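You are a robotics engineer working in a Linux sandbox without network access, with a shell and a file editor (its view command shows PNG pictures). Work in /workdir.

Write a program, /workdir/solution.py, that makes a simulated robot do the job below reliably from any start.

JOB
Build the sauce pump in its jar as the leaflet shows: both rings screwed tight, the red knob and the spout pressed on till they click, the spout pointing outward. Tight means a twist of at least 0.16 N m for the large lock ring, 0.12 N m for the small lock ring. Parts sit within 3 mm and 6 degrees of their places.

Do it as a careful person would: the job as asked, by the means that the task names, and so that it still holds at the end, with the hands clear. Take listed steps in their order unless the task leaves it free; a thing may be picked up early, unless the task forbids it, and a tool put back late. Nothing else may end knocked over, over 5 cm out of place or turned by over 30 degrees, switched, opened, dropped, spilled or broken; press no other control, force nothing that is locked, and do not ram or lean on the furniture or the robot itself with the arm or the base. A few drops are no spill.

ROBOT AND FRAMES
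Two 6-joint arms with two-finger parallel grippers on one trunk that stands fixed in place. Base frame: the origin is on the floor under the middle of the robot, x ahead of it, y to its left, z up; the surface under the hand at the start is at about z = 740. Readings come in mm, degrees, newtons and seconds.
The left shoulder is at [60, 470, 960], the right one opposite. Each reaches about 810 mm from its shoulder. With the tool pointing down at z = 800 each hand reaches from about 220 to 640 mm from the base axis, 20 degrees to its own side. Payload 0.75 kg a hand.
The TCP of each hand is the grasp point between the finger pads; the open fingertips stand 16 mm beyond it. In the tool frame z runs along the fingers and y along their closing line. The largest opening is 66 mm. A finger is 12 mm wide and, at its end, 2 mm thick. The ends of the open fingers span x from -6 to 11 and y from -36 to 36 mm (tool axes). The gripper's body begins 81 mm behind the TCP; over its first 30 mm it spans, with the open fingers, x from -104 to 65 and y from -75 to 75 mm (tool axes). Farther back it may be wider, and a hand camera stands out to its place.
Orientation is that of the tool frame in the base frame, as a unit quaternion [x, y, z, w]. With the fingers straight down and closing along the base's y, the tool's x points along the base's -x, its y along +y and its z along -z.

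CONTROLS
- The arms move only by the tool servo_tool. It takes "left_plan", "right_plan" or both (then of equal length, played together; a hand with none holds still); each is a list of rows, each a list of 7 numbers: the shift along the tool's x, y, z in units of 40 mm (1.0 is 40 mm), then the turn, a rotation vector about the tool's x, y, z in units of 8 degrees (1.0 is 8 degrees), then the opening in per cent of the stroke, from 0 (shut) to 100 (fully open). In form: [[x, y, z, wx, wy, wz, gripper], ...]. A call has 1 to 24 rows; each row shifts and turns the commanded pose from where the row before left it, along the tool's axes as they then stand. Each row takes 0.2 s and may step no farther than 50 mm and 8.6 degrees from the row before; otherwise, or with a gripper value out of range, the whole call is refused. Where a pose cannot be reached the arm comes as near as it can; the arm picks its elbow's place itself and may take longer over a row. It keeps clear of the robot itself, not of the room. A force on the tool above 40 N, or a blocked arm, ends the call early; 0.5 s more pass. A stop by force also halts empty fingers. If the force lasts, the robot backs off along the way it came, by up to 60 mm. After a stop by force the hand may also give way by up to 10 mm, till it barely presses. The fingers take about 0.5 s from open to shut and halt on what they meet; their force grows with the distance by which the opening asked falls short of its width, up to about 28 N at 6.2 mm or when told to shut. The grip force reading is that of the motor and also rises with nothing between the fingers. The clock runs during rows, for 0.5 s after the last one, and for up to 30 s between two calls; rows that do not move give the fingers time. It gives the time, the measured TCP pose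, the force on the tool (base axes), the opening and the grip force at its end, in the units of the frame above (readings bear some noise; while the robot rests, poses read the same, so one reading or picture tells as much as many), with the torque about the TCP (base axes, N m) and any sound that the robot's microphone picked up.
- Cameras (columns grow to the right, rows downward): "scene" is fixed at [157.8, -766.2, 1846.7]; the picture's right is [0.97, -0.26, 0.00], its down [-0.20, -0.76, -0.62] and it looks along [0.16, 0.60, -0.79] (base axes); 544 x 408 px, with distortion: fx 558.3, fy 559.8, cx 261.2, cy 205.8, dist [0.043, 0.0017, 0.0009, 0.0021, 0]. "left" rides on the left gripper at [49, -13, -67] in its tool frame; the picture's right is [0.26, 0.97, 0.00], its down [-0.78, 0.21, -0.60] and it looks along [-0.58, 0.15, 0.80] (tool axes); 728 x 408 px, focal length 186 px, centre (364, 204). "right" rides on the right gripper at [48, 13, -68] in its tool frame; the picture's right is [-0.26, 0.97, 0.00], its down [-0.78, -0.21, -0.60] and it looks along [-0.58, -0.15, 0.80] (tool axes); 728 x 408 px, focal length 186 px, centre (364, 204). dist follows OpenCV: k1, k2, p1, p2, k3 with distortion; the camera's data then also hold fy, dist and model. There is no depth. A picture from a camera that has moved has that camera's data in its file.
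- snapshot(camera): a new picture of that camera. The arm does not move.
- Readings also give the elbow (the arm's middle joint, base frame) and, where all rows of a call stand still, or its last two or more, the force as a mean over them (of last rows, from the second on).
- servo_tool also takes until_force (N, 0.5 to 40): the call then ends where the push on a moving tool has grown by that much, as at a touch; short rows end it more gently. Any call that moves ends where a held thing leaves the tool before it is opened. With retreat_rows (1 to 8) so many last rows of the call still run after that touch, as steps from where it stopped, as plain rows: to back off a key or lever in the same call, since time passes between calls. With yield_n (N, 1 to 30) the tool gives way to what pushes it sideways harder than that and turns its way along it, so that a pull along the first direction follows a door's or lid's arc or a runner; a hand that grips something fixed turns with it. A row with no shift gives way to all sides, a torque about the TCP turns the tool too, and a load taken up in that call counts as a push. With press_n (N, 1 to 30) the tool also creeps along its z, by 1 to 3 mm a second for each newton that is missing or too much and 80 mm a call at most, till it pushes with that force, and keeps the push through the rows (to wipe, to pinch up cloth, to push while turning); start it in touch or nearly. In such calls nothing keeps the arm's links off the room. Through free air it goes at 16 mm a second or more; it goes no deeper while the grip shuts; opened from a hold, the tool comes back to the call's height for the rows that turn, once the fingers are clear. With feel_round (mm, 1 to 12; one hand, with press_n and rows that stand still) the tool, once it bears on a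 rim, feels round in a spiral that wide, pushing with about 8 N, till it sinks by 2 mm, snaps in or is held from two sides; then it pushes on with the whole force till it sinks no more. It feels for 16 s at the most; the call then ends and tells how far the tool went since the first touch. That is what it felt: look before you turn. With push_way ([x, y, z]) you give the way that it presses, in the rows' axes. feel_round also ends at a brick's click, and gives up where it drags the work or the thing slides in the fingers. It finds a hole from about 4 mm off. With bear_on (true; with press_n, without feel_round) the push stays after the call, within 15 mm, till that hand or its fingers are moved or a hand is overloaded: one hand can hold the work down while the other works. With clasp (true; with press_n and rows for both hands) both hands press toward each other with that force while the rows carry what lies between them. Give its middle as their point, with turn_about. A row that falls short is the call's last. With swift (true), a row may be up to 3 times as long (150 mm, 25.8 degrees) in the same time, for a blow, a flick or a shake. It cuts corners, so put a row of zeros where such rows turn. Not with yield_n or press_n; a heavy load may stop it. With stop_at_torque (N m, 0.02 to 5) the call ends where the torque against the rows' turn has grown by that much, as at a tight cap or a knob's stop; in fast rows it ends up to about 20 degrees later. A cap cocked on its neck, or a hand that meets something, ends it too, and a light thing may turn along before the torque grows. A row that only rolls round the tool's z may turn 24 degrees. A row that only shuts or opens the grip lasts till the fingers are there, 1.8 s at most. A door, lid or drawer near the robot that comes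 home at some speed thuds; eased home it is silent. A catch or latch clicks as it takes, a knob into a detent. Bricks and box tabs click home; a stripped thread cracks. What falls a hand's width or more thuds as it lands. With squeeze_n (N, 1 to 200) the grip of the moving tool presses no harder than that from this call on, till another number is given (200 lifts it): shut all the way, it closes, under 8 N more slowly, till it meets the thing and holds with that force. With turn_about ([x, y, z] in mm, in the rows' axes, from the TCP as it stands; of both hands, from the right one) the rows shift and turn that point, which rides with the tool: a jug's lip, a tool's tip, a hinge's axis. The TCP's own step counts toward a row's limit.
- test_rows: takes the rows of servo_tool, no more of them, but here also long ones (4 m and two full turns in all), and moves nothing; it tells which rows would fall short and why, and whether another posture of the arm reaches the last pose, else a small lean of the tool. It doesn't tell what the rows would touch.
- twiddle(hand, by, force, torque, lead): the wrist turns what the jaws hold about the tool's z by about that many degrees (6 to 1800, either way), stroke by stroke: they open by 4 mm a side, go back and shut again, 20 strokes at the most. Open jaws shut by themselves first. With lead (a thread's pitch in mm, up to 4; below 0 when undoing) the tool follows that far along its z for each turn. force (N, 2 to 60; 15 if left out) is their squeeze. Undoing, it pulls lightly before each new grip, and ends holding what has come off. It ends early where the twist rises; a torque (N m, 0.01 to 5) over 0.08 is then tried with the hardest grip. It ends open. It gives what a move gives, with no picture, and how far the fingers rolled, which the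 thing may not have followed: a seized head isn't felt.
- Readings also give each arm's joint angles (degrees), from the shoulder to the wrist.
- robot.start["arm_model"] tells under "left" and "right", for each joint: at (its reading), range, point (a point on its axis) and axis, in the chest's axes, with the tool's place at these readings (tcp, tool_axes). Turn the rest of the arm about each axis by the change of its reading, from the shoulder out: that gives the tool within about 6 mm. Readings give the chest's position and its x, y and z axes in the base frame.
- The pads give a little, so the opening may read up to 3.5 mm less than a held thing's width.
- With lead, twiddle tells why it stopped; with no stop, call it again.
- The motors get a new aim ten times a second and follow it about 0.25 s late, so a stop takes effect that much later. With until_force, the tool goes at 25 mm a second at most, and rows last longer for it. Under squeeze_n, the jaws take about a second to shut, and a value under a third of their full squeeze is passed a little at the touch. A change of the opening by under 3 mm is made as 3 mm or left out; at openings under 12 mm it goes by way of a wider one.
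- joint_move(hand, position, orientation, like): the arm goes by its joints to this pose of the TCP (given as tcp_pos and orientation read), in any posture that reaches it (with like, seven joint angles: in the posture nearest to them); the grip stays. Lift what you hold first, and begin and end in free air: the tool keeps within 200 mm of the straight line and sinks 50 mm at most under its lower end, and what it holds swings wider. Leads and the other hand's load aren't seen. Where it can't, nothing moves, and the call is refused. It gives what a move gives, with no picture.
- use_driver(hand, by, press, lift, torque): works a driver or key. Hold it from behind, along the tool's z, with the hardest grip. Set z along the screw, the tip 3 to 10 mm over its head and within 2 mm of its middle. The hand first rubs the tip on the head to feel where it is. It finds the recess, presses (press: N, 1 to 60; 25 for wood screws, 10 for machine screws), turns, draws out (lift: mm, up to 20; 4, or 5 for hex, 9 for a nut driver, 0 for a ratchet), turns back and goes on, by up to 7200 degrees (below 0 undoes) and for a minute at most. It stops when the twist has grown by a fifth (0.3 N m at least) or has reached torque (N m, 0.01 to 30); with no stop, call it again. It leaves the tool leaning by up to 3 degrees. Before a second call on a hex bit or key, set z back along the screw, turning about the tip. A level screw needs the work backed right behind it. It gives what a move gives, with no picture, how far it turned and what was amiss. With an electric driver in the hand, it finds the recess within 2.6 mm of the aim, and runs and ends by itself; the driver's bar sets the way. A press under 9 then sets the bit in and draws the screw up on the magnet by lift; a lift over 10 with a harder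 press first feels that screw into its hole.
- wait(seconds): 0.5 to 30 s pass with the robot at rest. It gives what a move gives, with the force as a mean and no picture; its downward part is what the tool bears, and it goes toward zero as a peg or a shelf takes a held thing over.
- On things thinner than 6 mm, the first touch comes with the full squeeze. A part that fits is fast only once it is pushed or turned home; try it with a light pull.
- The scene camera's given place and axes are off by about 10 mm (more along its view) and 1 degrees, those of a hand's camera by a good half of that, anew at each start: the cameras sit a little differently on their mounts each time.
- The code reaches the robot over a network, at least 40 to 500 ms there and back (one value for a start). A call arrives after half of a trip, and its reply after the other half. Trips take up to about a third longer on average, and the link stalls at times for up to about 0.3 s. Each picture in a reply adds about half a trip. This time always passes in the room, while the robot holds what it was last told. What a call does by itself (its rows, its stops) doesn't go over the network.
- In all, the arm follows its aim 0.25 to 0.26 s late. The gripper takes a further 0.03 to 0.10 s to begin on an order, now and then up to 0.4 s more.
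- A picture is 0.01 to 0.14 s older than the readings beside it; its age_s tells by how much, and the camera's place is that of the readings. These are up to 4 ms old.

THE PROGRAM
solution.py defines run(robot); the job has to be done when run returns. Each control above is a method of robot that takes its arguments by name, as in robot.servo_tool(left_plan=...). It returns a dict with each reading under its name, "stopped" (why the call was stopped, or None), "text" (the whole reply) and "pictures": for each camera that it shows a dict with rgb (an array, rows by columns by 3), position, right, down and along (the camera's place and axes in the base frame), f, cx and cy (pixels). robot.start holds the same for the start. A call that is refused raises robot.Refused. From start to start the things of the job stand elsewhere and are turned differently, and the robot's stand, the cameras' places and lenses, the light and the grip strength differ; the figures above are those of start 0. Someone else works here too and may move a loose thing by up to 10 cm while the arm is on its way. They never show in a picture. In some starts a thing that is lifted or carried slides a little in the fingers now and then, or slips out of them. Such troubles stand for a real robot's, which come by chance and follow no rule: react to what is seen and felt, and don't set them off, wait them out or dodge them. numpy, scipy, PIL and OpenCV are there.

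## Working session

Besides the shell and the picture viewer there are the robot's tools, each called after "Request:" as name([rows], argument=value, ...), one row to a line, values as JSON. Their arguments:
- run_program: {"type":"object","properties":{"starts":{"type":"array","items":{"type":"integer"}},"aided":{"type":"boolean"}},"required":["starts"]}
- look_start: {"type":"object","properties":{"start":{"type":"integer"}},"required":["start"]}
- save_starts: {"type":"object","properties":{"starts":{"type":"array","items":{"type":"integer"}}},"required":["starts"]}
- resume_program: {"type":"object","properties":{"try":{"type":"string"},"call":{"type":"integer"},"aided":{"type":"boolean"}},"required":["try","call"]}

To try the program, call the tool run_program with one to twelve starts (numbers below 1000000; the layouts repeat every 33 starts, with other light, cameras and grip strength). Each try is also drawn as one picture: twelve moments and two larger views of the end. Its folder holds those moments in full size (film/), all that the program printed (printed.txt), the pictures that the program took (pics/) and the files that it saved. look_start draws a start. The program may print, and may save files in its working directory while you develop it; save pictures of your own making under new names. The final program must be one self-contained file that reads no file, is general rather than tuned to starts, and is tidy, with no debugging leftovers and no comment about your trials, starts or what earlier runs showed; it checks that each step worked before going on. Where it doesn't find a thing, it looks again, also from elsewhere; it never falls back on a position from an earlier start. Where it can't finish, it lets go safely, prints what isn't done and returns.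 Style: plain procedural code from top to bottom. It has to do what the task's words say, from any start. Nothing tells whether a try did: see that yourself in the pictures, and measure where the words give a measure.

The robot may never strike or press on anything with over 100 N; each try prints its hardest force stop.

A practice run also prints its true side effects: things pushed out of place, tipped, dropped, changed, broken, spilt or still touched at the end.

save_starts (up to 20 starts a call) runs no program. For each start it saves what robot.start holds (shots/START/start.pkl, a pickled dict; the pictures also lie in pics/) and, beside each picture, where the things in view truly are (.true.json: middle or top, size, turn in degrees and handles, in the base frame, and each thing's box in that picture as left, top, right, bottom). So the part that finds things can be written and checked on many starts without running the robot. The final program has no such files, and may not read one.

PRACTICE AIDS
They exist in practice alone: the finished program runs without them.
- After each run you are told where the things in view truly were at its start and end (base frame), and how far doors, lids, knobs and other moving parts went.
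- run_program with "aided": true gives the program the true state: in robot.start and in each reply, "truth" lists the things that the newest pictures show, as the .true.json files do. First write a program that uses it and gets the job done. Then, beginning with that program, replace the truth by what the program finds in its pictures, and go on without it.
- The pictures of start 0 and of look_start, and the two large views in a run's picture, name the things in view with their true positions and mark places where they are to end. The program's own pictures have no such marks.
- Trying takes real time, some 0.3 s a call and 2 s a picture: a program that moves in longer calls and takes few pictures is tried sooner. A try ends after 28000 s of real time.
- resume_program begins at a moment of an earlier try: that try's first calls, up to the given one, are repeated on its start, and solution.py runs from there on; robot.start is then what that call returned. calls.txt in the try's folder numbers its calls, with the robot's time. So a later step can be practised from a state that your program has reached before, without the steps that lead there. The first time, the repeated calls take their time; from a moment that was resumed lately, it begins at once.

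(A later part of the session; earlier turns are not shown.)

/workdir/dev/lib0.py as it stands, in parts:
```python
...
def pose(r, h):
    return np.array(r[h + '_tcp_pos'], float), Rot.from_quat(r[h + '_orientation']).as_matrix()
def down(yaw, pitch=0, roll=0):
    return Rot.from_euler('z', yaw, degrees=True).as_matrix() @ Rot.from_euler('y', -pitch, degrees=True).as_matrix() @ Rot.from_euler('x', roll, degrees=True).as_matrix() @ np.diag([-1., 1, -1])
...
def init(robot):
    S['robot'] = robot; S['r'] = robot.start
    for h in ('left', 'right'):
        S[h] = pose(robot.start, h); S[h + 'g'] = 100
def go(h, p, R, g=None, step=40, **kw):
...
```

Request:
run_program(starts=[26], aided=true)

```text
start 26: the program ran to its end; ended at 29 s after 25 calls; force stops 0; side effects: none; picture: runs/004_start26/film.png
truly, at the start (base frame, mm): pump jar middle [429.0, -35.0, 796.0], turned -88.0 degrees; pump body middle [531.0, 350.0, 806.0], turned 176.0 degrees; large valve ball middle [423.0, -250.0, 749.0], turned -121.0 degrees; small valve ball middle [587.0, -332.0, 747.0], turned 11.0 degrees; pump spring middle [636.0, 275.0, 762.0], turned -116.0 degrees; piston rod middle [294.0, 226.0, 798.0], turned 113.0 degrees; pump lid middle [394.0, 179.0, 751.0], turned -75.0 degrees; guide bush middle [317.0, -88.0, 751.0], turned 3.0 degrees; portion collar middle [359.0, -155.0, 745.0], turned 158.0 degrees; portion collar middle [303.0, -164.0, 745.0], turned -92.0 degrees; large lock ring middle [322.0, -14.0, 754.0], turned 107.0 degrees; small lock ring middle [318.0, -301.0, 747.0], turned 91.0 degrees; plunger knob middle [527.0, 9.0, 751.0], turned -99.0 degrees; pump spout middle [326.0, -232.0, 751.0], turned -7.0 degrees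; drying block middle [505.0, -220.0, 750.0], turned -90.0 degrees; sauce pump leaflet middle [720.0, -40.0, 873.0], turned -104.0 degrees
truly, at the end (base frame, mm): pump jar middle [429.0, -35.0, 796.0], turned -88.0 degrees; pump body middle [531.0, 350.0, 806.0], turned 176.0 degrees; large valve ball middle [423.0, -250.0, 749.0], turned -121.0 degrees; small valve ball middle [587.0, -332.0, 747.0], turned 11.0 degrees; pump spring middle [636.0, 275.0, 762.0], turned -116.0 degrees; piston rod middle [294.0, 226.0, 798.0], turned 113.0 degrees; pump lid middle [394.0, 179.0, 751.0], turned -75.0 degrees; guide bush middle [317.0, -88.0, 751.0], turned 3.0 degrees; portion collar middle [359.0, -155.0, 745.0], turned 158.0 degrees; portion collar middle [303.0, -164.0, 745.0], turned -92.0 degrees; large lock ring middle [322.0, -14.0, 754.0], turned 107.0 degrees; small lock ring middle [318.0, -301.0, 747.0], turned 91.0 degrees; plunger knob middle [527.0, 9.0, 751.0], turned -99.0 degrees; pump spout middle [326.0, -232.0, 751.0], turned -7.0 degrees; drying block middle [505.0, -220.0, 750.0], turned -90.0 degrees; wooden grip middle [430.0, 410.0, 780.0], turned 90.0 degrees
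0.0], 'size': [160.0, 50.0, 20.0], 'yaw': -90.0, 'tilt': 0, 'foot_top_z': [740.0, 760.0]}, {'name': 'sauce pump leaflet', 'centre': [720.0, -40.0, 873.0], 'size': [420.0, 193.0, 265.0], 'yaw': -104.0, 'tilt': 0, 'foot_top_z': [740.0, 1005.0]}]
left cmd [ 300.  300. 1080.] err [-0.9 -1.9 -1.6] [0.   0.57 0.11] F [2.7, -1.5, 1.2] None [] 2.0
clock: 2.0
left_tcp_pos: [299.1, 298.1, 1078.4]
left_orientation: [-0.001, 1.0, 0.0, -0.005]
left_wrist_force: [2.7, -1.5, 1.2]
left_moment: [0.08, 0.12, 0.01]
left_grip_width: 65.9
left_finger_force: 0.1
left_joint angles: [35.4, -11.9, 0.0, 99.5, 0.4, 92.9, 35.5]
left_elbow: [57.0, 472.1, 1265.9]
right_tcp_pos: [462.9, -340.2, 1021.3]
right_orientation: [-0.001, 1.0, -0.003, -0.008]
right_wrist_force: [-0.7, 0.8, 0.2]
right_moment: [-0.02, 0.0, -0.01]
right_grip_width: 65.9
right_finger_force: 0.1
right_joint angles: [17.8, 13.3, 0.0, 80.0, 0.0, 87.6, 17.7]
right_elbow: [180.9, -431.1, 1237.9]
left joints allow a turn about the tool's z of: [210.0, -140.0]
chest position: [-0.1, 0.1, 960.0]
chest axes: [[1.0, 0.0, 0.0], [0.0, 1.0, 0.0], [0.0, 0.0, 1.0]]
right cmd [706.8  117.88 965.  ] err [-152.1  -282.28   29.8 ] [-0.92 16.85 -0.09] F [-1.2, 0.0, -0.1] None [] 4.2
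right cmd [682.61  20.85 965.  ] err [-147.31 -283.45   35.3 ] [-0.4  16.05 -0.32] F [5.7, 2.1, 0.6] None [] 6.6
right cmd [658.42 -76.18 965.  ] err [-146.22 -282.62   43.4 ] [-0.42 16.85 -0.21] F [6.1, 1.2, 0.9] None [] 8.8
right cmd [ 634.23 -173.21  965.  ] err [-146.43 -281.69   49.4 ] [-0.06 16.74 -0.25] F [5.3, 0.4, 0.9] None [] 10.8
right cmd [ 595.41 -163.53  885.  ] err [-165.11 -282.97   66.2 ] [ 0.11 16.51  0.02] F [5.1, -0.2, -0.5] None [] 13.0
right cmd [619.61 -66.5  885.  ] err [-172.91 -283.8    66.  ] [-0.02 15.94  0.11] F [-3.1, -1.8, -1.7] None [] 15.2
right cmd [643.8   30.53 885.  ] err [-174.   -284.13   55.7 ] [-0.3  16.05  0.29] F [-3.8, -2.2, -0.7] None [] 17.4
right cmd [667.99 127.56 885.  ] err [-173.79 -284.56   47.9 ] [-0.5  15.94  0.12] F [-4.6, -3.9, -0.7] None [] 19.5
right cmd [672.84 126.35 895.  ] err [-168.44 -284.75   45.5 ] [-0.59 15.41  0.01] F [-6.9, -4.4, -1.2] None [] 21.4
right cmd [648.65  29.32 895.  ] err [-167.65 -282.32   46.5 ] [-1.   16.33 -0.29] F [4.9, 3.3, 0.7] None [] 23.7
right cmd [595.35 -60.45 835.  ] err [-180.95 -280.95   67.3 ] [-0.59 16.1   0.01] F [3.8, 2.0, -0.1] None [] 26.1
right cmd [ 571.16 -157.48  835.  ] err [-179.16 -281.92   75.2 ] [-0.23 15.99 -0.04] F [4.1, 0.3, -0.9] None [] 28.4
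```

```bash
cd /workdir; ls runs/004_start26 runs/004_start26/pics | head -50; head -c 900 runs/004_start26/printed.txt; echo; head -c 1200 runs/004_start26/calls.txt
```

```text
runs/004_start26:
calls.txt
film
film.png
pics
printed.txt
solution.py

runs/004_start26/pics:
000_left.json
000_left.png
000_right.json
000_right.png
000_scene.json
000_scene.png
003_right.json
003_right.png
006_right.json
006_right.png
008_right.json
008_right.png
010_right.json
010_right.png
013_right.json
013_right.png
015_right.json
015_right.png
017_right.json
017_right.png
020_right.json
020_right.png
022_right.json
022_right.png
024_right.json
024_right.png
027_right.json
027_right.png
029_right.json
029_right.png
/workdir/runs/004_start26 ['.link', 'solution.py', 'printed.txt', 'pics'] True
['Refused', 'start']
[{'name': 'pump jar', 'centre': [429.0, -35.0, 796.0], 'size': [160.0, 110.0, 112.0], 'yaw': -88.0, 'tilt': 0, 'foot_top_z': [740.0, 852.0]}, {'name': 'pump body', 'centre': [531.0, 350.0, 806.0], 'size': [104.0, 42.0, 132.0], 'yaw': 176.0, 'tilt': 0, 'foot_top_z': [740.0, 872.0]}, {'name': 'large valve ball', 'centre': [423.0, -250.0, 749.0], 'size': [19.0, 19.0, 19.0], 'yaw': -121.0, 'tilt': 0, 'foot_top_z': [740.0, 759.0]}, {'name': 'small valve ball', 'centre': [587.0, -332.0, 747.0], 'size': [14.0, 14.0, 14.0], 'yaw': 11.0, 'tilt': 0, 'foot_top_z': [740.0, 754.0]}, {'name': 'pump spring', 'centre': [636.0, 275.0, 762.0], 'size': [28.0, 27.0, 45.0], 'yaw': -116.0, 'tilt': 0, 'foot_top_z': [740.0, 785.0]}, {'name': 'piston rod', 'centre': [294.0, 226.0, 798.0], 'size': [29.0, 29.0, 115.
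1 2.0 s servo_tool
2 4.2 s servo_tool
3 4.7 s snapshot
4 6.6 s servo_tool
5 7.0 s snapshot
6 8.8 s servo_tool
7 9.1 s snapshot
8 10.8 s servo_tool
9 11.3 s snapshot
10 13.0 s servo_tool
11 13.4 s snapshot
12 15.2 s servo_tool
13 15.6 s snapshot
14 17.4 s servo_tool
15 17.8 s snapshot
16 19.5 s servo_tool
17 19.9 s snapshot
18 21.4 s servo_tool
19 21.8 s snapshot
20 23.7 s servo_tool
21 24.1 s snapshot
22 26.1 s servo_tool
23 26.6 s snapshot
24 28.4 s servo_tool
25 28.8 s snapshot
```

View /workdir/runs/004_start26/film.png

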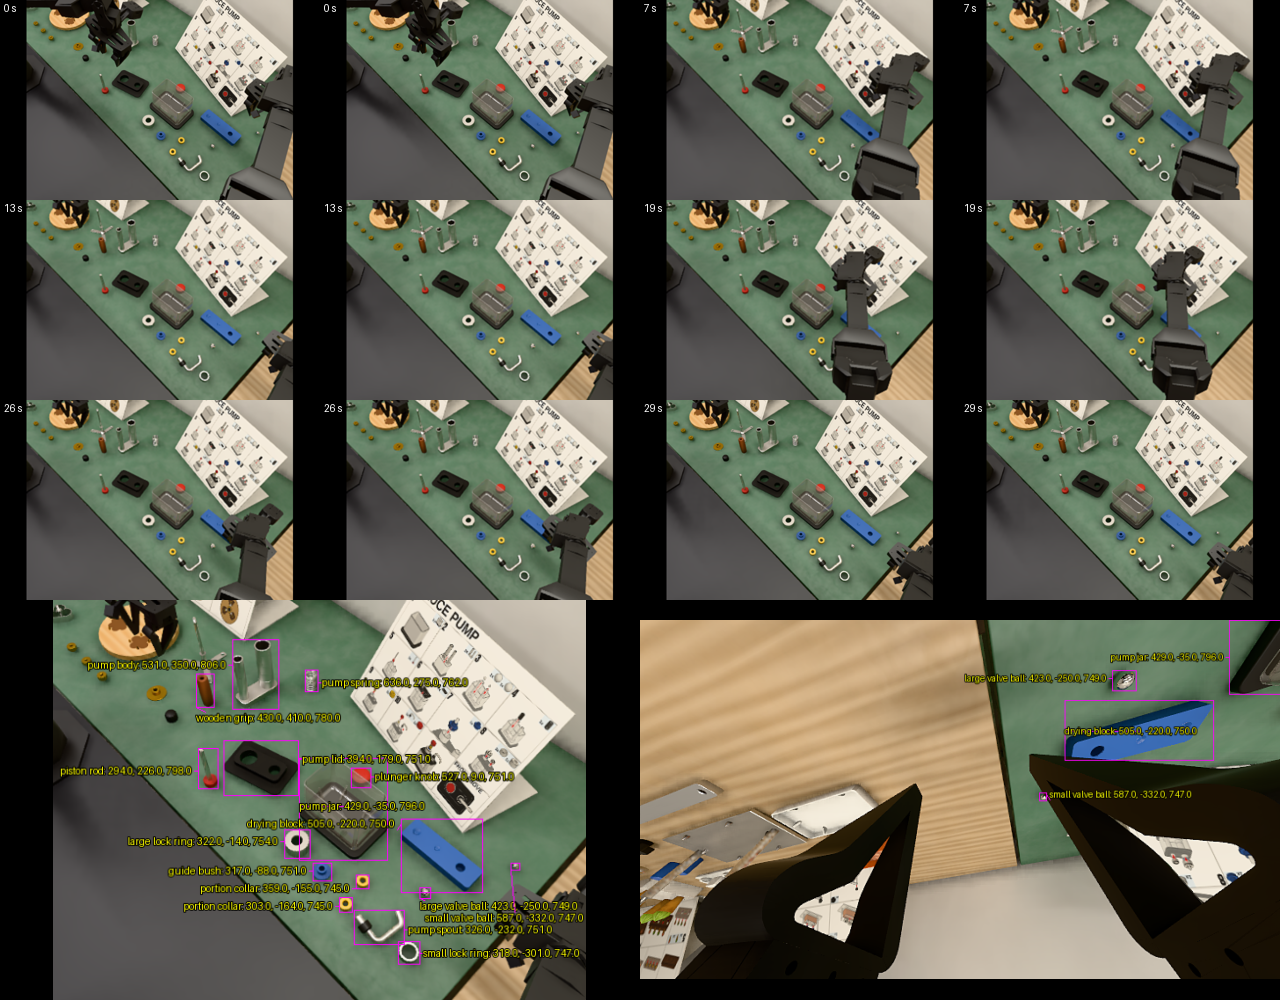

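```bash
cd /workdir; cat >> dev/lib0.py <<'EOF'
SH = {'left': np.array([60., 470, 960]), 'right': np.array([60., -470, 960])}
L1, L2, L3 = np.hypot(300, 60), 300., 200.
def ik(h, p, R):
    sg = -1 if h == 'left' else 1
    w = np.array(p) - L3 * R[:, 2] - SH[h]
    az = np.arctan2(w[1], w[0]); rr = np.hypot(w[0], w[1]); d = np.linalg.norm(w)
    if d > L1 + L2 - 0.01: return None
    a = np.arccos((L1 ** 2 + d ** 2 - L2 ** 2) / (2 * L1 * d)); b = np.arccos((L1 ** 2 + L2 ** 2 - d ** 2) / (2 * L1 * L2))
    up = np.arctan2(rr, w[2]) - a
    q2 = up - np.arctan2(60, 300); fore = up + np.pi - b; q4 = fore - q2
    F = Rot.from_euler('ZY', [az, fore]).as_matrix()
    e = Rot.from_matrix(F.T @ R).as_euler('ZYZ')
    return np.degrees([sg * az, q2, 0, q4, -sg * e[0], e[1], -sg * e[2]]), d
def aim(az, tilt, roll=0):
    return Rot.from_euler('ZYZ', [az, 180 - tilt, roll], degrees=True).as_matrix()
EOF
cat > tmp/t.py <<'EOF'
exec(open('dev/lib0.py').read())
d=pickle.load(open('shots/26/start.pkl','rb'))
for h in ['left','right']:
    print(ik(h,*pose(d,h)), d[h+'_joint angles'])
print(aim(0,0,0))
EOF
python3 tmp/t.py
cat > dev/e1.py <<'EOF'
def run(robot):
    init(robot)
    yaw = -14
    c = np.array([720., -40, 0]); n = np.array([np.cos(np.radians(yaw)), np.sin(np.radians(yaw)), 0]); t = np.array([-n[1], n[0], 0])
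    for h, ss in (('right', [-155, -52]), ('left', [155, 52])):
        sg = 1 if h == 'left' else -1
        go('left', [300, 400, 1080], down(0))
        go(h, [450, sg * 250, 1050], aim(-sg * 25, 45, 0))
        go(h, [450, sg * 250, 1050], aim(-sg * 25, 45, sg * 80))
        go(h, [450, sg * 250, 1050], aim(-sg * 25, 45, sg * 160))
        for k, up in enumerate([200, 125, 50]):
            for s in (ss if k % 2 == 0 else ss[::-1]):
                tgt = c + n * (-96 + up * 0.5) + t * s + [0, 0, 740 + up]
                az = -35 if h == 'left' else 10
                R = aim(az, 80 if k < 2 else 70, sg * 170)
                cam = np.array([49, -13 * sg, -67.]); al = np.array([-.58, .15 * sg, .8])
                for dist in range(112, 300, 4):
                    p = tgt - R @ (cam + al * dist + [-25, 0, -15])
                    q = ik(h, p, R)
                    tip = p + R[:, 2] * 16
                    gap = min((tgt - tip - R[:, 1] * e) @ (n * .89 - np.array([0, 0, .45])) for e in (-36, 36))
                    if q is not None and q[1] < 595 and gap > 18: break
                print(dist, gap, q)
                go(h, p, R)
                robot.snapshot(camera=h)
        go(h, [450, sg * 250, 1050], aim(-sg * 25, 45, sg * 160))
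        go(h, [350, sg * 400, 1050], aim(-sg * 5, 45, sg * 160))
EOF
cat dev/lib0.py dev/e1.py > solution.py
```

```text
(array([ 60.79,  18.71,   0.  ,  60.48,  -0.06, 101.64, -60.46]), np.float64(551.0203422540204)) [60.8, 18.8, 0.0, 60.4, 0.1, 101.7, 60.5]
(array([ 17.87,  13.25,   0.  ,  80.  ,   0.05,  87.73, -17.75]), np.float64(500.31400104602943)) [17.8, 13.3, 0.0, 80.0, 0.0, 87.6, 17.7]
[[-1.  0.  0.]
 [ 0.  1.  0.]
 [-0.  0. -1.]]
```

```bash
cd /workdir; sed -i 's/-sg \* e\[0\], e\[1\], -sg \* e\[2\]/sg * e[0], e[1], sg * e[2]/' dev/lib0.py
sed -i 's/R = aim(az, 80 if k < 2 else 70, sg \* 170)/R = aim(az if h=="left" else 22, 75 if k < 2 else 65, sg * 150)/; s/sg \* 160/sg * 140/g' dev/e1.py
cat dev/lib0.py dev/e1.py > solution.py
cat > tmp/t.py <<'EOF'
exec(open('solution.py').read())
class Rb: start=pickle.load(open('shots/26/start.pkl','rb'))
Rb.snapshot=lambda **k:0
def go(h,p,R): print('   go',h,np.array(p),ik(h,p,R))
run(Rb)
EOF
python3 tmp/t.py
```

```text
   go left [ 300  400 1080] (array([ 16.26, -20.61,   0.  , 107.16,  -0.  ,  93.46,  16.26]), np.float64(406.07881008493905))
   go right [ 450 -250 1050] (array([ 31.47,  -8.26,   0.  , 112.56,  -8.84,  31.19,  12.16]), np.float64(384.42770388430927))
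   go right [ 450 -250 1050] (array([ 31.47,  -8.26,   0.  , 112.56,  -8.84,  31.19, -67.84]), np.float64(384.42770388430927))
   go right [ 450 -250 1050] (array([  31.47,   -8.26,    0.  ,  112.56,   -8.84,   31.19, -127.84]), np.float64(384.42770388430927))
208 19.758068283969518 (array([ 16.63,  20.86,   0.  ,  95.52, 155.19,  12.44,  52.9 ]), np.float64(449.56028925623366))
   go right [ 652.7  -274.09 1033.9 ] (array([ 16.63,  20.86,   0.  ,  95.52, 155.19,  12.44,  52.9 ]), np.float64(449.56028925623366))
208 19.75806828396953 (array([  27.01,   31.69,    0.  ,   77.39, -129.72,    6.29,  -18.81]), np.float64(507.9557742284816))
   go right [ 677.62 -174.15 1033.9 ] (array([  27.01,   31.69,    0.  ,   77.39, -129.72,    6.29,  -18.81]), np.float64(507.9557742284816))
208 19.75806828396957 (array([  30.04,   33.39,    0.  ,   90.4 , -156.89,   20.14,   10.26]), np.float64(467.2748018548175))
   go right [ 641.23 -165.07  958.9 ] (array([  30.04,   33.39,    0.  ,   90.4 , -156.89,   20.14,   10.26]), np.float64(467.2748018548175))
208 19.758068283969575 (array([ 19.37,  23.79,   0.  , 107.93, 174.36,  26.82,  34.35]), np.float64(403.0274501228809))
   go right [ 616.31 -265.01  958.9 ] (array([ 19.37,  23.79,   0.  , 107.93, 174.36,  26.82,  34.35]), np.float64(403.0274501228809))
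220 19.65612639187762 (array([ 21.8 ,  25.86,   0.  , 110.54, 179.51,  21.41,  30.37]), np.float64(392.60968908629417))
   go right [ 591.75 -256.6   901.98] (array([ 21.8 ,  25.86,   0.  , 110.54, 179.51,  21.41,  30.37]), np.float64(392.60968908629417))
220 19.656126391877628 (array([  32.28,   35.31,    0.  ,   92.42, -142.62,   15.44,   -1.99]), np.float64(460.3895758886724))
   go right [ 616.67 -156.66  901.98] (array([  32.28,   35.31,    0.  ,   92.42, -142.62,   15.44,   -1.99]), np.float64(460.3895758886724))
   go right [ 450 -250 1050] (array([  31.47,   -8.26,    0.  ,  112.56,   -8.84,   31.19, -127.84]), np.float64(384.42770388430927))
   go right [ 350 -400 1050] (array([  21.15,  -37.95,    0.  ,  136.  ,  -18.01,   39.5 , -114.35]), np.float64(281.2792018474554))
   go left [ 300  400 1080] (array([ 16.26, -20.61,   0.  , 107.16,  -0.  ,  93.46,  16.26]), np.float64(406.07881008493905))
   go left [ 450  250 1050] (array([ 31.47,  -8.26,   0.  , 112.56,  -8.84,  31.19,  12.16]), np.float64(384.42770388430927))
   go left [ 450  250 1050] (array([ 31.47,  -8.26,   0.  , 112.56,  -8.84,  31.19, -67.84]), np.float64(384.42770388430927))
   go left [ 450  250 1050] (array([  31.47,   -8.26,    0.  ,  112.56,   -8.84,   31.19, -127.84]), np.float64(384.42770388430927))
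172 19.883466086498252 (array([ 19.17,  52.02,   0.  ,  44.48,  60.04,  17.71, 146.98]), np.float64(580.7310394515658))
   go left [ 758.02  171.55 1011.58] (array([ 19.17,  52.02,   0.  ,  44.48,  60.04,  17.71, 146.98]), np.float64(580.7310394515658))
180 25.444656313058264 (array([  28.81,   57.28,    0.  ,   33.36,   22.79,   15.61, -173.64]), np.float64(594.7584453785253))
   go left [ 730.69   77.4  1016.54] (array([  28.81,   57.28,    0.  ,   33.36,   22.79,   15.61, -173.64]), np.float64(594.7584453785253))
172 19.883466086498256 (array([ 30.2 ,  52.19,   0.  ,  58.94, 142.59,   7.64,  65.92]), np.float64(554.3528786442733))
   go left [696.72  80.68 936.58] (array([ 30.2 ,  52.19,   0.  ,  58.94, 142.59,   7.64,  65.92]), np.float64(554.3528786442733))
172 19.883466086498252 (array([ 19.53,  47.92,   0.  ,  67.37, 122.43,  17.77,  82.19]), np.float64(534.8761325043707))
   go left [721.64 180.62 936.58] (array([ 19.53,  47.92,   0.  ,  67.37, 122.43,  17.77,  82.19]), np.float64(534.8761325043707))
180 19.285487632281203 (array([ 20.18,  47.98,   0.  ,  73.98, 114.4 ,  14.75,  88.49]), np.float64(517.5700658614179))
   go left [694.27 187.48 872.96] (array([ 20.18,  47.98,   0.  ,  73.98, 114.4 ,  14.75,  88.49]), np.float64(517.5700658614179))
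180 19.2854876322812 (array([ 31.14,  51.95,   0.  ,  65.9 , 128.67,   4.48,  79.61]), np.float64(538.4856129080576))
   go left [669.35  87.54 872.96] (array([ 31.14,  51.95,   0.  ,  65.9 , 128.67,   4.48,  79.61]), np.float64(538.4856129080576))
   go left [ 450  250 1050] (array([  31.47,   -8.26,    0.  ,  112.56,   -8.84,   31.19, -127.84]), np.float64(384.42770388430927))
   go left [ 350  400 1050] (array([  21.15,  -37.95,    0.  ,  136.  ,  -18.01,   39.5 , -114.35]), np.float64(281.2792018474554))
```

```bash
cd /workdir; cat > dev/e1.py <<'EOF'
def run(robot):
    init(robot)
    yaw = -14
    c = np.array([720., -40, 0]); n = np.array([np.cos(np.radians(yaw)), np.sin(np.radians(yaw)), 0]); t = np.array([-n[1], n[0], 0])
    for h, ss in (('right', [-155, -52]), ('left', [155, 52])):
        sg = 1 if h == 'left' else -1
        go('left', [300, 400, 1080], down(0))
        go(h, [450, sg * 250, 1050], aim(-sg * 25, 45, 0))
        for k, up in enumerate([200, 125, 50]):
            for s in (ss if k % 2 == 0 else ss[::-1]):
                tgt = c + n * (-96 + up * 0.5) + t * s + [0, 0, 740 + up]
                az = -25 if h == 'left' else 5
                R = aim(az, 48 if k < 2 else 40, 0)
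                cam = np.array([49, -13 * sg, -67.]); al = np.array([-.32, .05 * sg, .95])
                for dist in range(90, 300, 4):
                    p = tgt - R @ (cam + al * dist)
                    q = ik(h, p, R)
                    tip = p + R[:, 2] * 16
                    gap = min((tgt - tip - R[:, 1] * e) @ (n * .89 - np.array([0, 0, .45])) for e in (-36, 36))
                    if q is not None and q[1] < 598 and gap > 18 and q[0][1] < 66: break
                print(dist, gap, q)
                go(h, p, R)
                robot.snapshot(camera=h)
        go(h, [450, sg * 250, 1050], aim(-sg * 25, 45, 0))
        go(h, [350, sg * 400, 1050], aim(-sg * 5, 45, 0))
EOF
cat dev/lib0.py dev/e1.py > solution.py; python3 tmp/t.py | grep -v go
```

```text
126 19.6441982680081 (array([ 29.88,  34.56,   0.  ,  66.49, -30.66,  37.82,  42.33]), np.float64(537.0350304614876))
146 39.00041656746203 (array([ 38.17,  53.59,   0.  ,  29.96, -28.96,  57.12,  40.34]), np.float64(597.9344144278051))
126 19.6441982680081 (array([ 40.06,  51.82,   0.  ,  49.27, -38.35,  43.47,  55.01]), np.float64(573.001054352188))
126 19.6441982680082 (array([ 32.94,  34.37,   0.  ,  81.99, -48.5 ,  27.7 ,  64.56]), np.float64(494.2882640880425))
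130 20.92371059620749 (array([ 34.95,  38.36,   0.  ,  85.42, -44.44,  27.27,  64.89]), np.float64(483.6021013772961))
130 20.92371059620749 (array([ 41.83,  54.61,   0.  ,  53.57, -34.19,  43.3 ,  56.15]), np.float64(565.1963770679733))
166 65.11061065585218 (array([27.58, 51.18,  0.  , 33.05, -2.59, 47.83,  3.47]), np.float64(595.0742376558611))
206 104.76594567790005 (array([ 38.13,  50.69,   0.  ,  30.92, -12.4 ,  51.8 ,  16.62]), np.float64(597.0901843178982))
142 41.31740964262354 (array([ 38.02,  59.86,   0.  ,  32.41, -14.66,  41.42,  19.89]), np.float64(595.7017021782355))
122 21.489742131599584 (array([28.06, 53.93,  0.  , 45.51, -4.21, 32.67,  5.6 ]), np.float64(579.158633410005))
122 18.746881185252654 (array([28.85, 54.71,  0.  , 54.2 , -4.77, 31.23,  7.03]), np.float64(563.9861075742534))
126 22.71114668957257 (array([ 38.52,  65.34,   0.  ,  32.61, -12.6 ,  43.54,  19.65]), np.float64(595.5039637996446))
```

Request:
run_program(starts=[26])

```text
start 26: the program ran to its end; ended at 44 s after 32 calls; force stops 1, the hardest at 40 N; side effects: none; picture: runs/005_start26/film.png
truly, at the start (base frame, mm): pump jar middle [429.0, -35.0, 796.0], turned -88.0 degrees; pump body middle [531.0, 350.0, 806.0], turned 176.0 degrees; large valve ball middle [423.0, -250.0, 749.0], turned -121.0 degrees; small valve ball middle [587.0, -332.0, 747.0], turned 11.0 degrees; pump spring middle [636.0, 275.0, 762.0], turned -116.0 degrees; piston rod middle [294.0, 226.0, 798.0], turned 113.0 degrees; pump lid middle [394.0, 179.0, 751.0], turned -75.0 degrees; guide bush middle [317.0, -88.0, 751.0], turned 3.0 degrees; portion collar middle [359.0, -155.0, 745.0], turned 158.0 degrees; portion collar middle [303.0, -164.0, 745.0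], turned -92.0 degrees; large lock ring middle [322.0, -14.0, 754.0], turned 107.0 degrees; small lock ring middle [318.0, -301.0, 747.0], turned 91.0 degrees; plunger knob middle [527.0, 9.0, 751.0], turned -99.0 degrees; pump spout middle [326.0, -232.0, 751.0], turned -7.0 degrees; drying block middle [505.0, -220.0, 750.0], turned -90.0 degrees; sauce pump leaflet middle [720.0, -40.0, 873.0], turned -104.0 degrees
truly, at the end (base frame, mm): pump jar middle [429.0, -35.0, 796.0], turned -88.0 degrees; pump body middle [531.0, 350.0, 806.0], turned 176.0 degrees; large valve ball middle [423.0, -250.0, 749.0], turned -121.0 degrees; small valve ball middle [587.0, -332.0, 747.0], turned 11.0 degrees; pump spring middle [636.0, 275.0, 762.0], turned -116.0 degrees; piston rod middle [294.0, 226.0, 798.0], turned 113.0 degrees; pump lid middle [394.0, 179.0, 751.0], turned -75.0 degrees; guide bush middle [317.0, -88.0, 751.0], turned 3.0 degrees; portion collar middle [359.0, -155.0, 745.0], turned 158.0 degrees; portion collar middle [303.0, -164.0, 745.0], turned -92.0 degrees; large lock ring middle [322.0, -14.0, 754.0], turned 107.0 degrees; small lock ring middle [318.0, -301.0, 747.0], turned 91.0 degrees; plunger knob middle [527.0, 9.0, 751.0], turned -99.0 degrees; pump spout middle [326.0, -232.0, 751.0], turned -7.0 degrees; wooden grip middle [430.0, 410.0, 780.0], turned 90.0 degrees; end knob middle [340.0, 430.0, 750.0], turned 90.0 degrees
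float64(483.6021013772961))
right cmd [ 583.65 -182.37  838.04] err [ 3.15 -1.03  8.36] [ 0.01 -0.79 -0.25] F [1.1, -0.1, 1.6] None [] 15.5
130 20.92371059620749 (array([ 41.83,  54.61,   0.  ,  53.57, -34.19,  43.3 ,  56.15]), np.float64(565.1963770679733))
right cmd [608.56 -82.43 838.04] err [-2.06 -1.87 -0.84] [-0.45 -0.19 -0.04] F [-5.7, -4.1, 1.1] None [] 17.6
right cmd [ 450. -250. 1050.] err [-1.6  4.5 -2.4] [-0.2   0.02 -0.07] F [2.8, 1.6, -0.2] None [] 21.0
right cmd [ 350. -400. 1050.] err [ 0.9 -1.1  1.8] [ 0.21 -0.83  0.28] F [2.8, 2.2, 0.8] None [] 23.1
left cmd [ 300.  400. 1080.] err [ 2.4 -0.4 -2. ] [-0.69  0.23  0.34] F [1.2, -0.4, 0.3] None [] 24.3
left cmd [ 450.  250. 1050.] err [-2.  -1.1  4.6] [-0.95  0.43  0.32] F [0.6, 0.5, 0.0] None [] 26.6
166 65.11061065585218 (array([27.58, 51.18,  0.  , 33.05, -2.59, 47.83,  3.47]), np.float64(595.0742376558611))
left cmd [699.78 143.34 997.63] err [-2.68 -2.24 -1.23] [-0.3   0.45  0.04] F [-6.7, 3.3, -1.0] None [] 28.9
206 104.76594567790005 (array([ 38.13,  50.69,   0.  ,  30.92, -12.4 ,  51.8 ,  16.62]), np.float64(597.0901843178982))
left cmd [ 640.66   57.14 1013.54] err [-2.86 -4.34 -4.84] [-0.31  0.51 -0.5 ] F [-5.7, 4.9, -1.7] None [] 31.0
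142 41.31740964262354 (array([ 38.02,  59.86,   0.  ,  32.41, -14.66,  41.42,  19.89]), np.float64(595.7017021782355))
left cmd [659.    44.23 913.08] err [-3.9  -2.03 -2.38] [ 0.11  0.89 -0.07] F [-6.7, 5.3, -0.5] None [] 33.2
122 21.489742131599584 (array([28.06, 53.93,  0.  , 45.51, -4.21, 32.67,  5.6 ]), np.float64(579.158633410005))
left cmd [701.01 137.3  905.12] err [ -1.81   3.5  -19.92] [0.48 2.01 0.49] F [9.1, -4.9, -0.9] None [] 35.3
122 18.746881185252654 (array([28.85, 54.71,  0.  , 54.2 , -4.77, 31.23,  7.03]), np.float64(563.9861075742534))
left cmd [669.95 143.89 833.86] err [ -6.05   1.21 -18.76] [0.28 1.85 0.38] F [6.4, -3.9, -3.0] None [] 37.3
126 22.71114668957257 (array([ 38.52,  65.34,   0.  ,  32.61, -12.6 ,  43.54,  19.65]), np.float64(595.5039637996446))
left cmd [641.85  45.21 835.95] err [-7.45 -2.31 -1.85] [-0.14  0.75 -0.19] F [-5.6, 4.3, 0.0] None [] 39.6
left cmd [ 450.  250. 1050.] err [ 144.3 -162.9 -286.1] [ 5.2  11.12  1.48] F [-7.4, 5.1, 8.1] stopped in row 3 (left hand): the force on the tool passed its limit at 40 N (the readings are from after the stop); the commanded pose is now the measured one [] 41.8
left cmd [ 350.  400. 1050.] err [ 142.1 -169.  -269.2] [ 6.4  12.49  1.06] F [2.7, -2.1, -2.5] None [] 43.9
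```

```bash
cd /workdir; cat > tmp/t.py <<'EOF'
import cv2,glob,json,numpy as np
fs=sorted(glob.glob('runs/005_start26/pics/*.png'))
fs=[f for f in fs if '000_' not in f]
print(fs)
ims=[cv2.rotate(cv2.imread(f),cv2.ROTATE_180)[130:,150:-150] for f in fs]
ims=[cv2.resize(i,None,fx=2,fy=2,interpolation=cv2.INTER_CUBIC) for i in ims]
cv2.imwrite('tmp/a.png',np.vstack([np.hstack([ims[1],ims[0]]),np.hstack([ims[2],ims[3]]),np.hstack([ims[5],ims[4]])]))
cv2.imwrite('tmp/b.png',np.vstack([np.hstack([ims[6],ims[7]]),np.hstack([ims[9],ims[8]]),np.hstack([ims[10],ims[11]])]))
EOF
python3 tmp/t.py
```

```text
['runs/005_start26/pics/005_right.png', 'runs/005_start26/pics/007_right.png', 'runs/005_start26/pics/009_right.png', 'runs/005_start26/pics/012_right.png', 'runs/005_start26/pics/014_right.png', 'runs/005_start26/pics/016_right.png', 'runs/005_start26/pics/024_left.png', 'runs/005_start26/pics/026_left.png', 'runs/005_start26/pics/029_left.png', 'runs/005_start26/pics/031_left.png', 'runs/005_start26/pics/033_left.png', 'runs/005_start26/pics/036_left.png']
```

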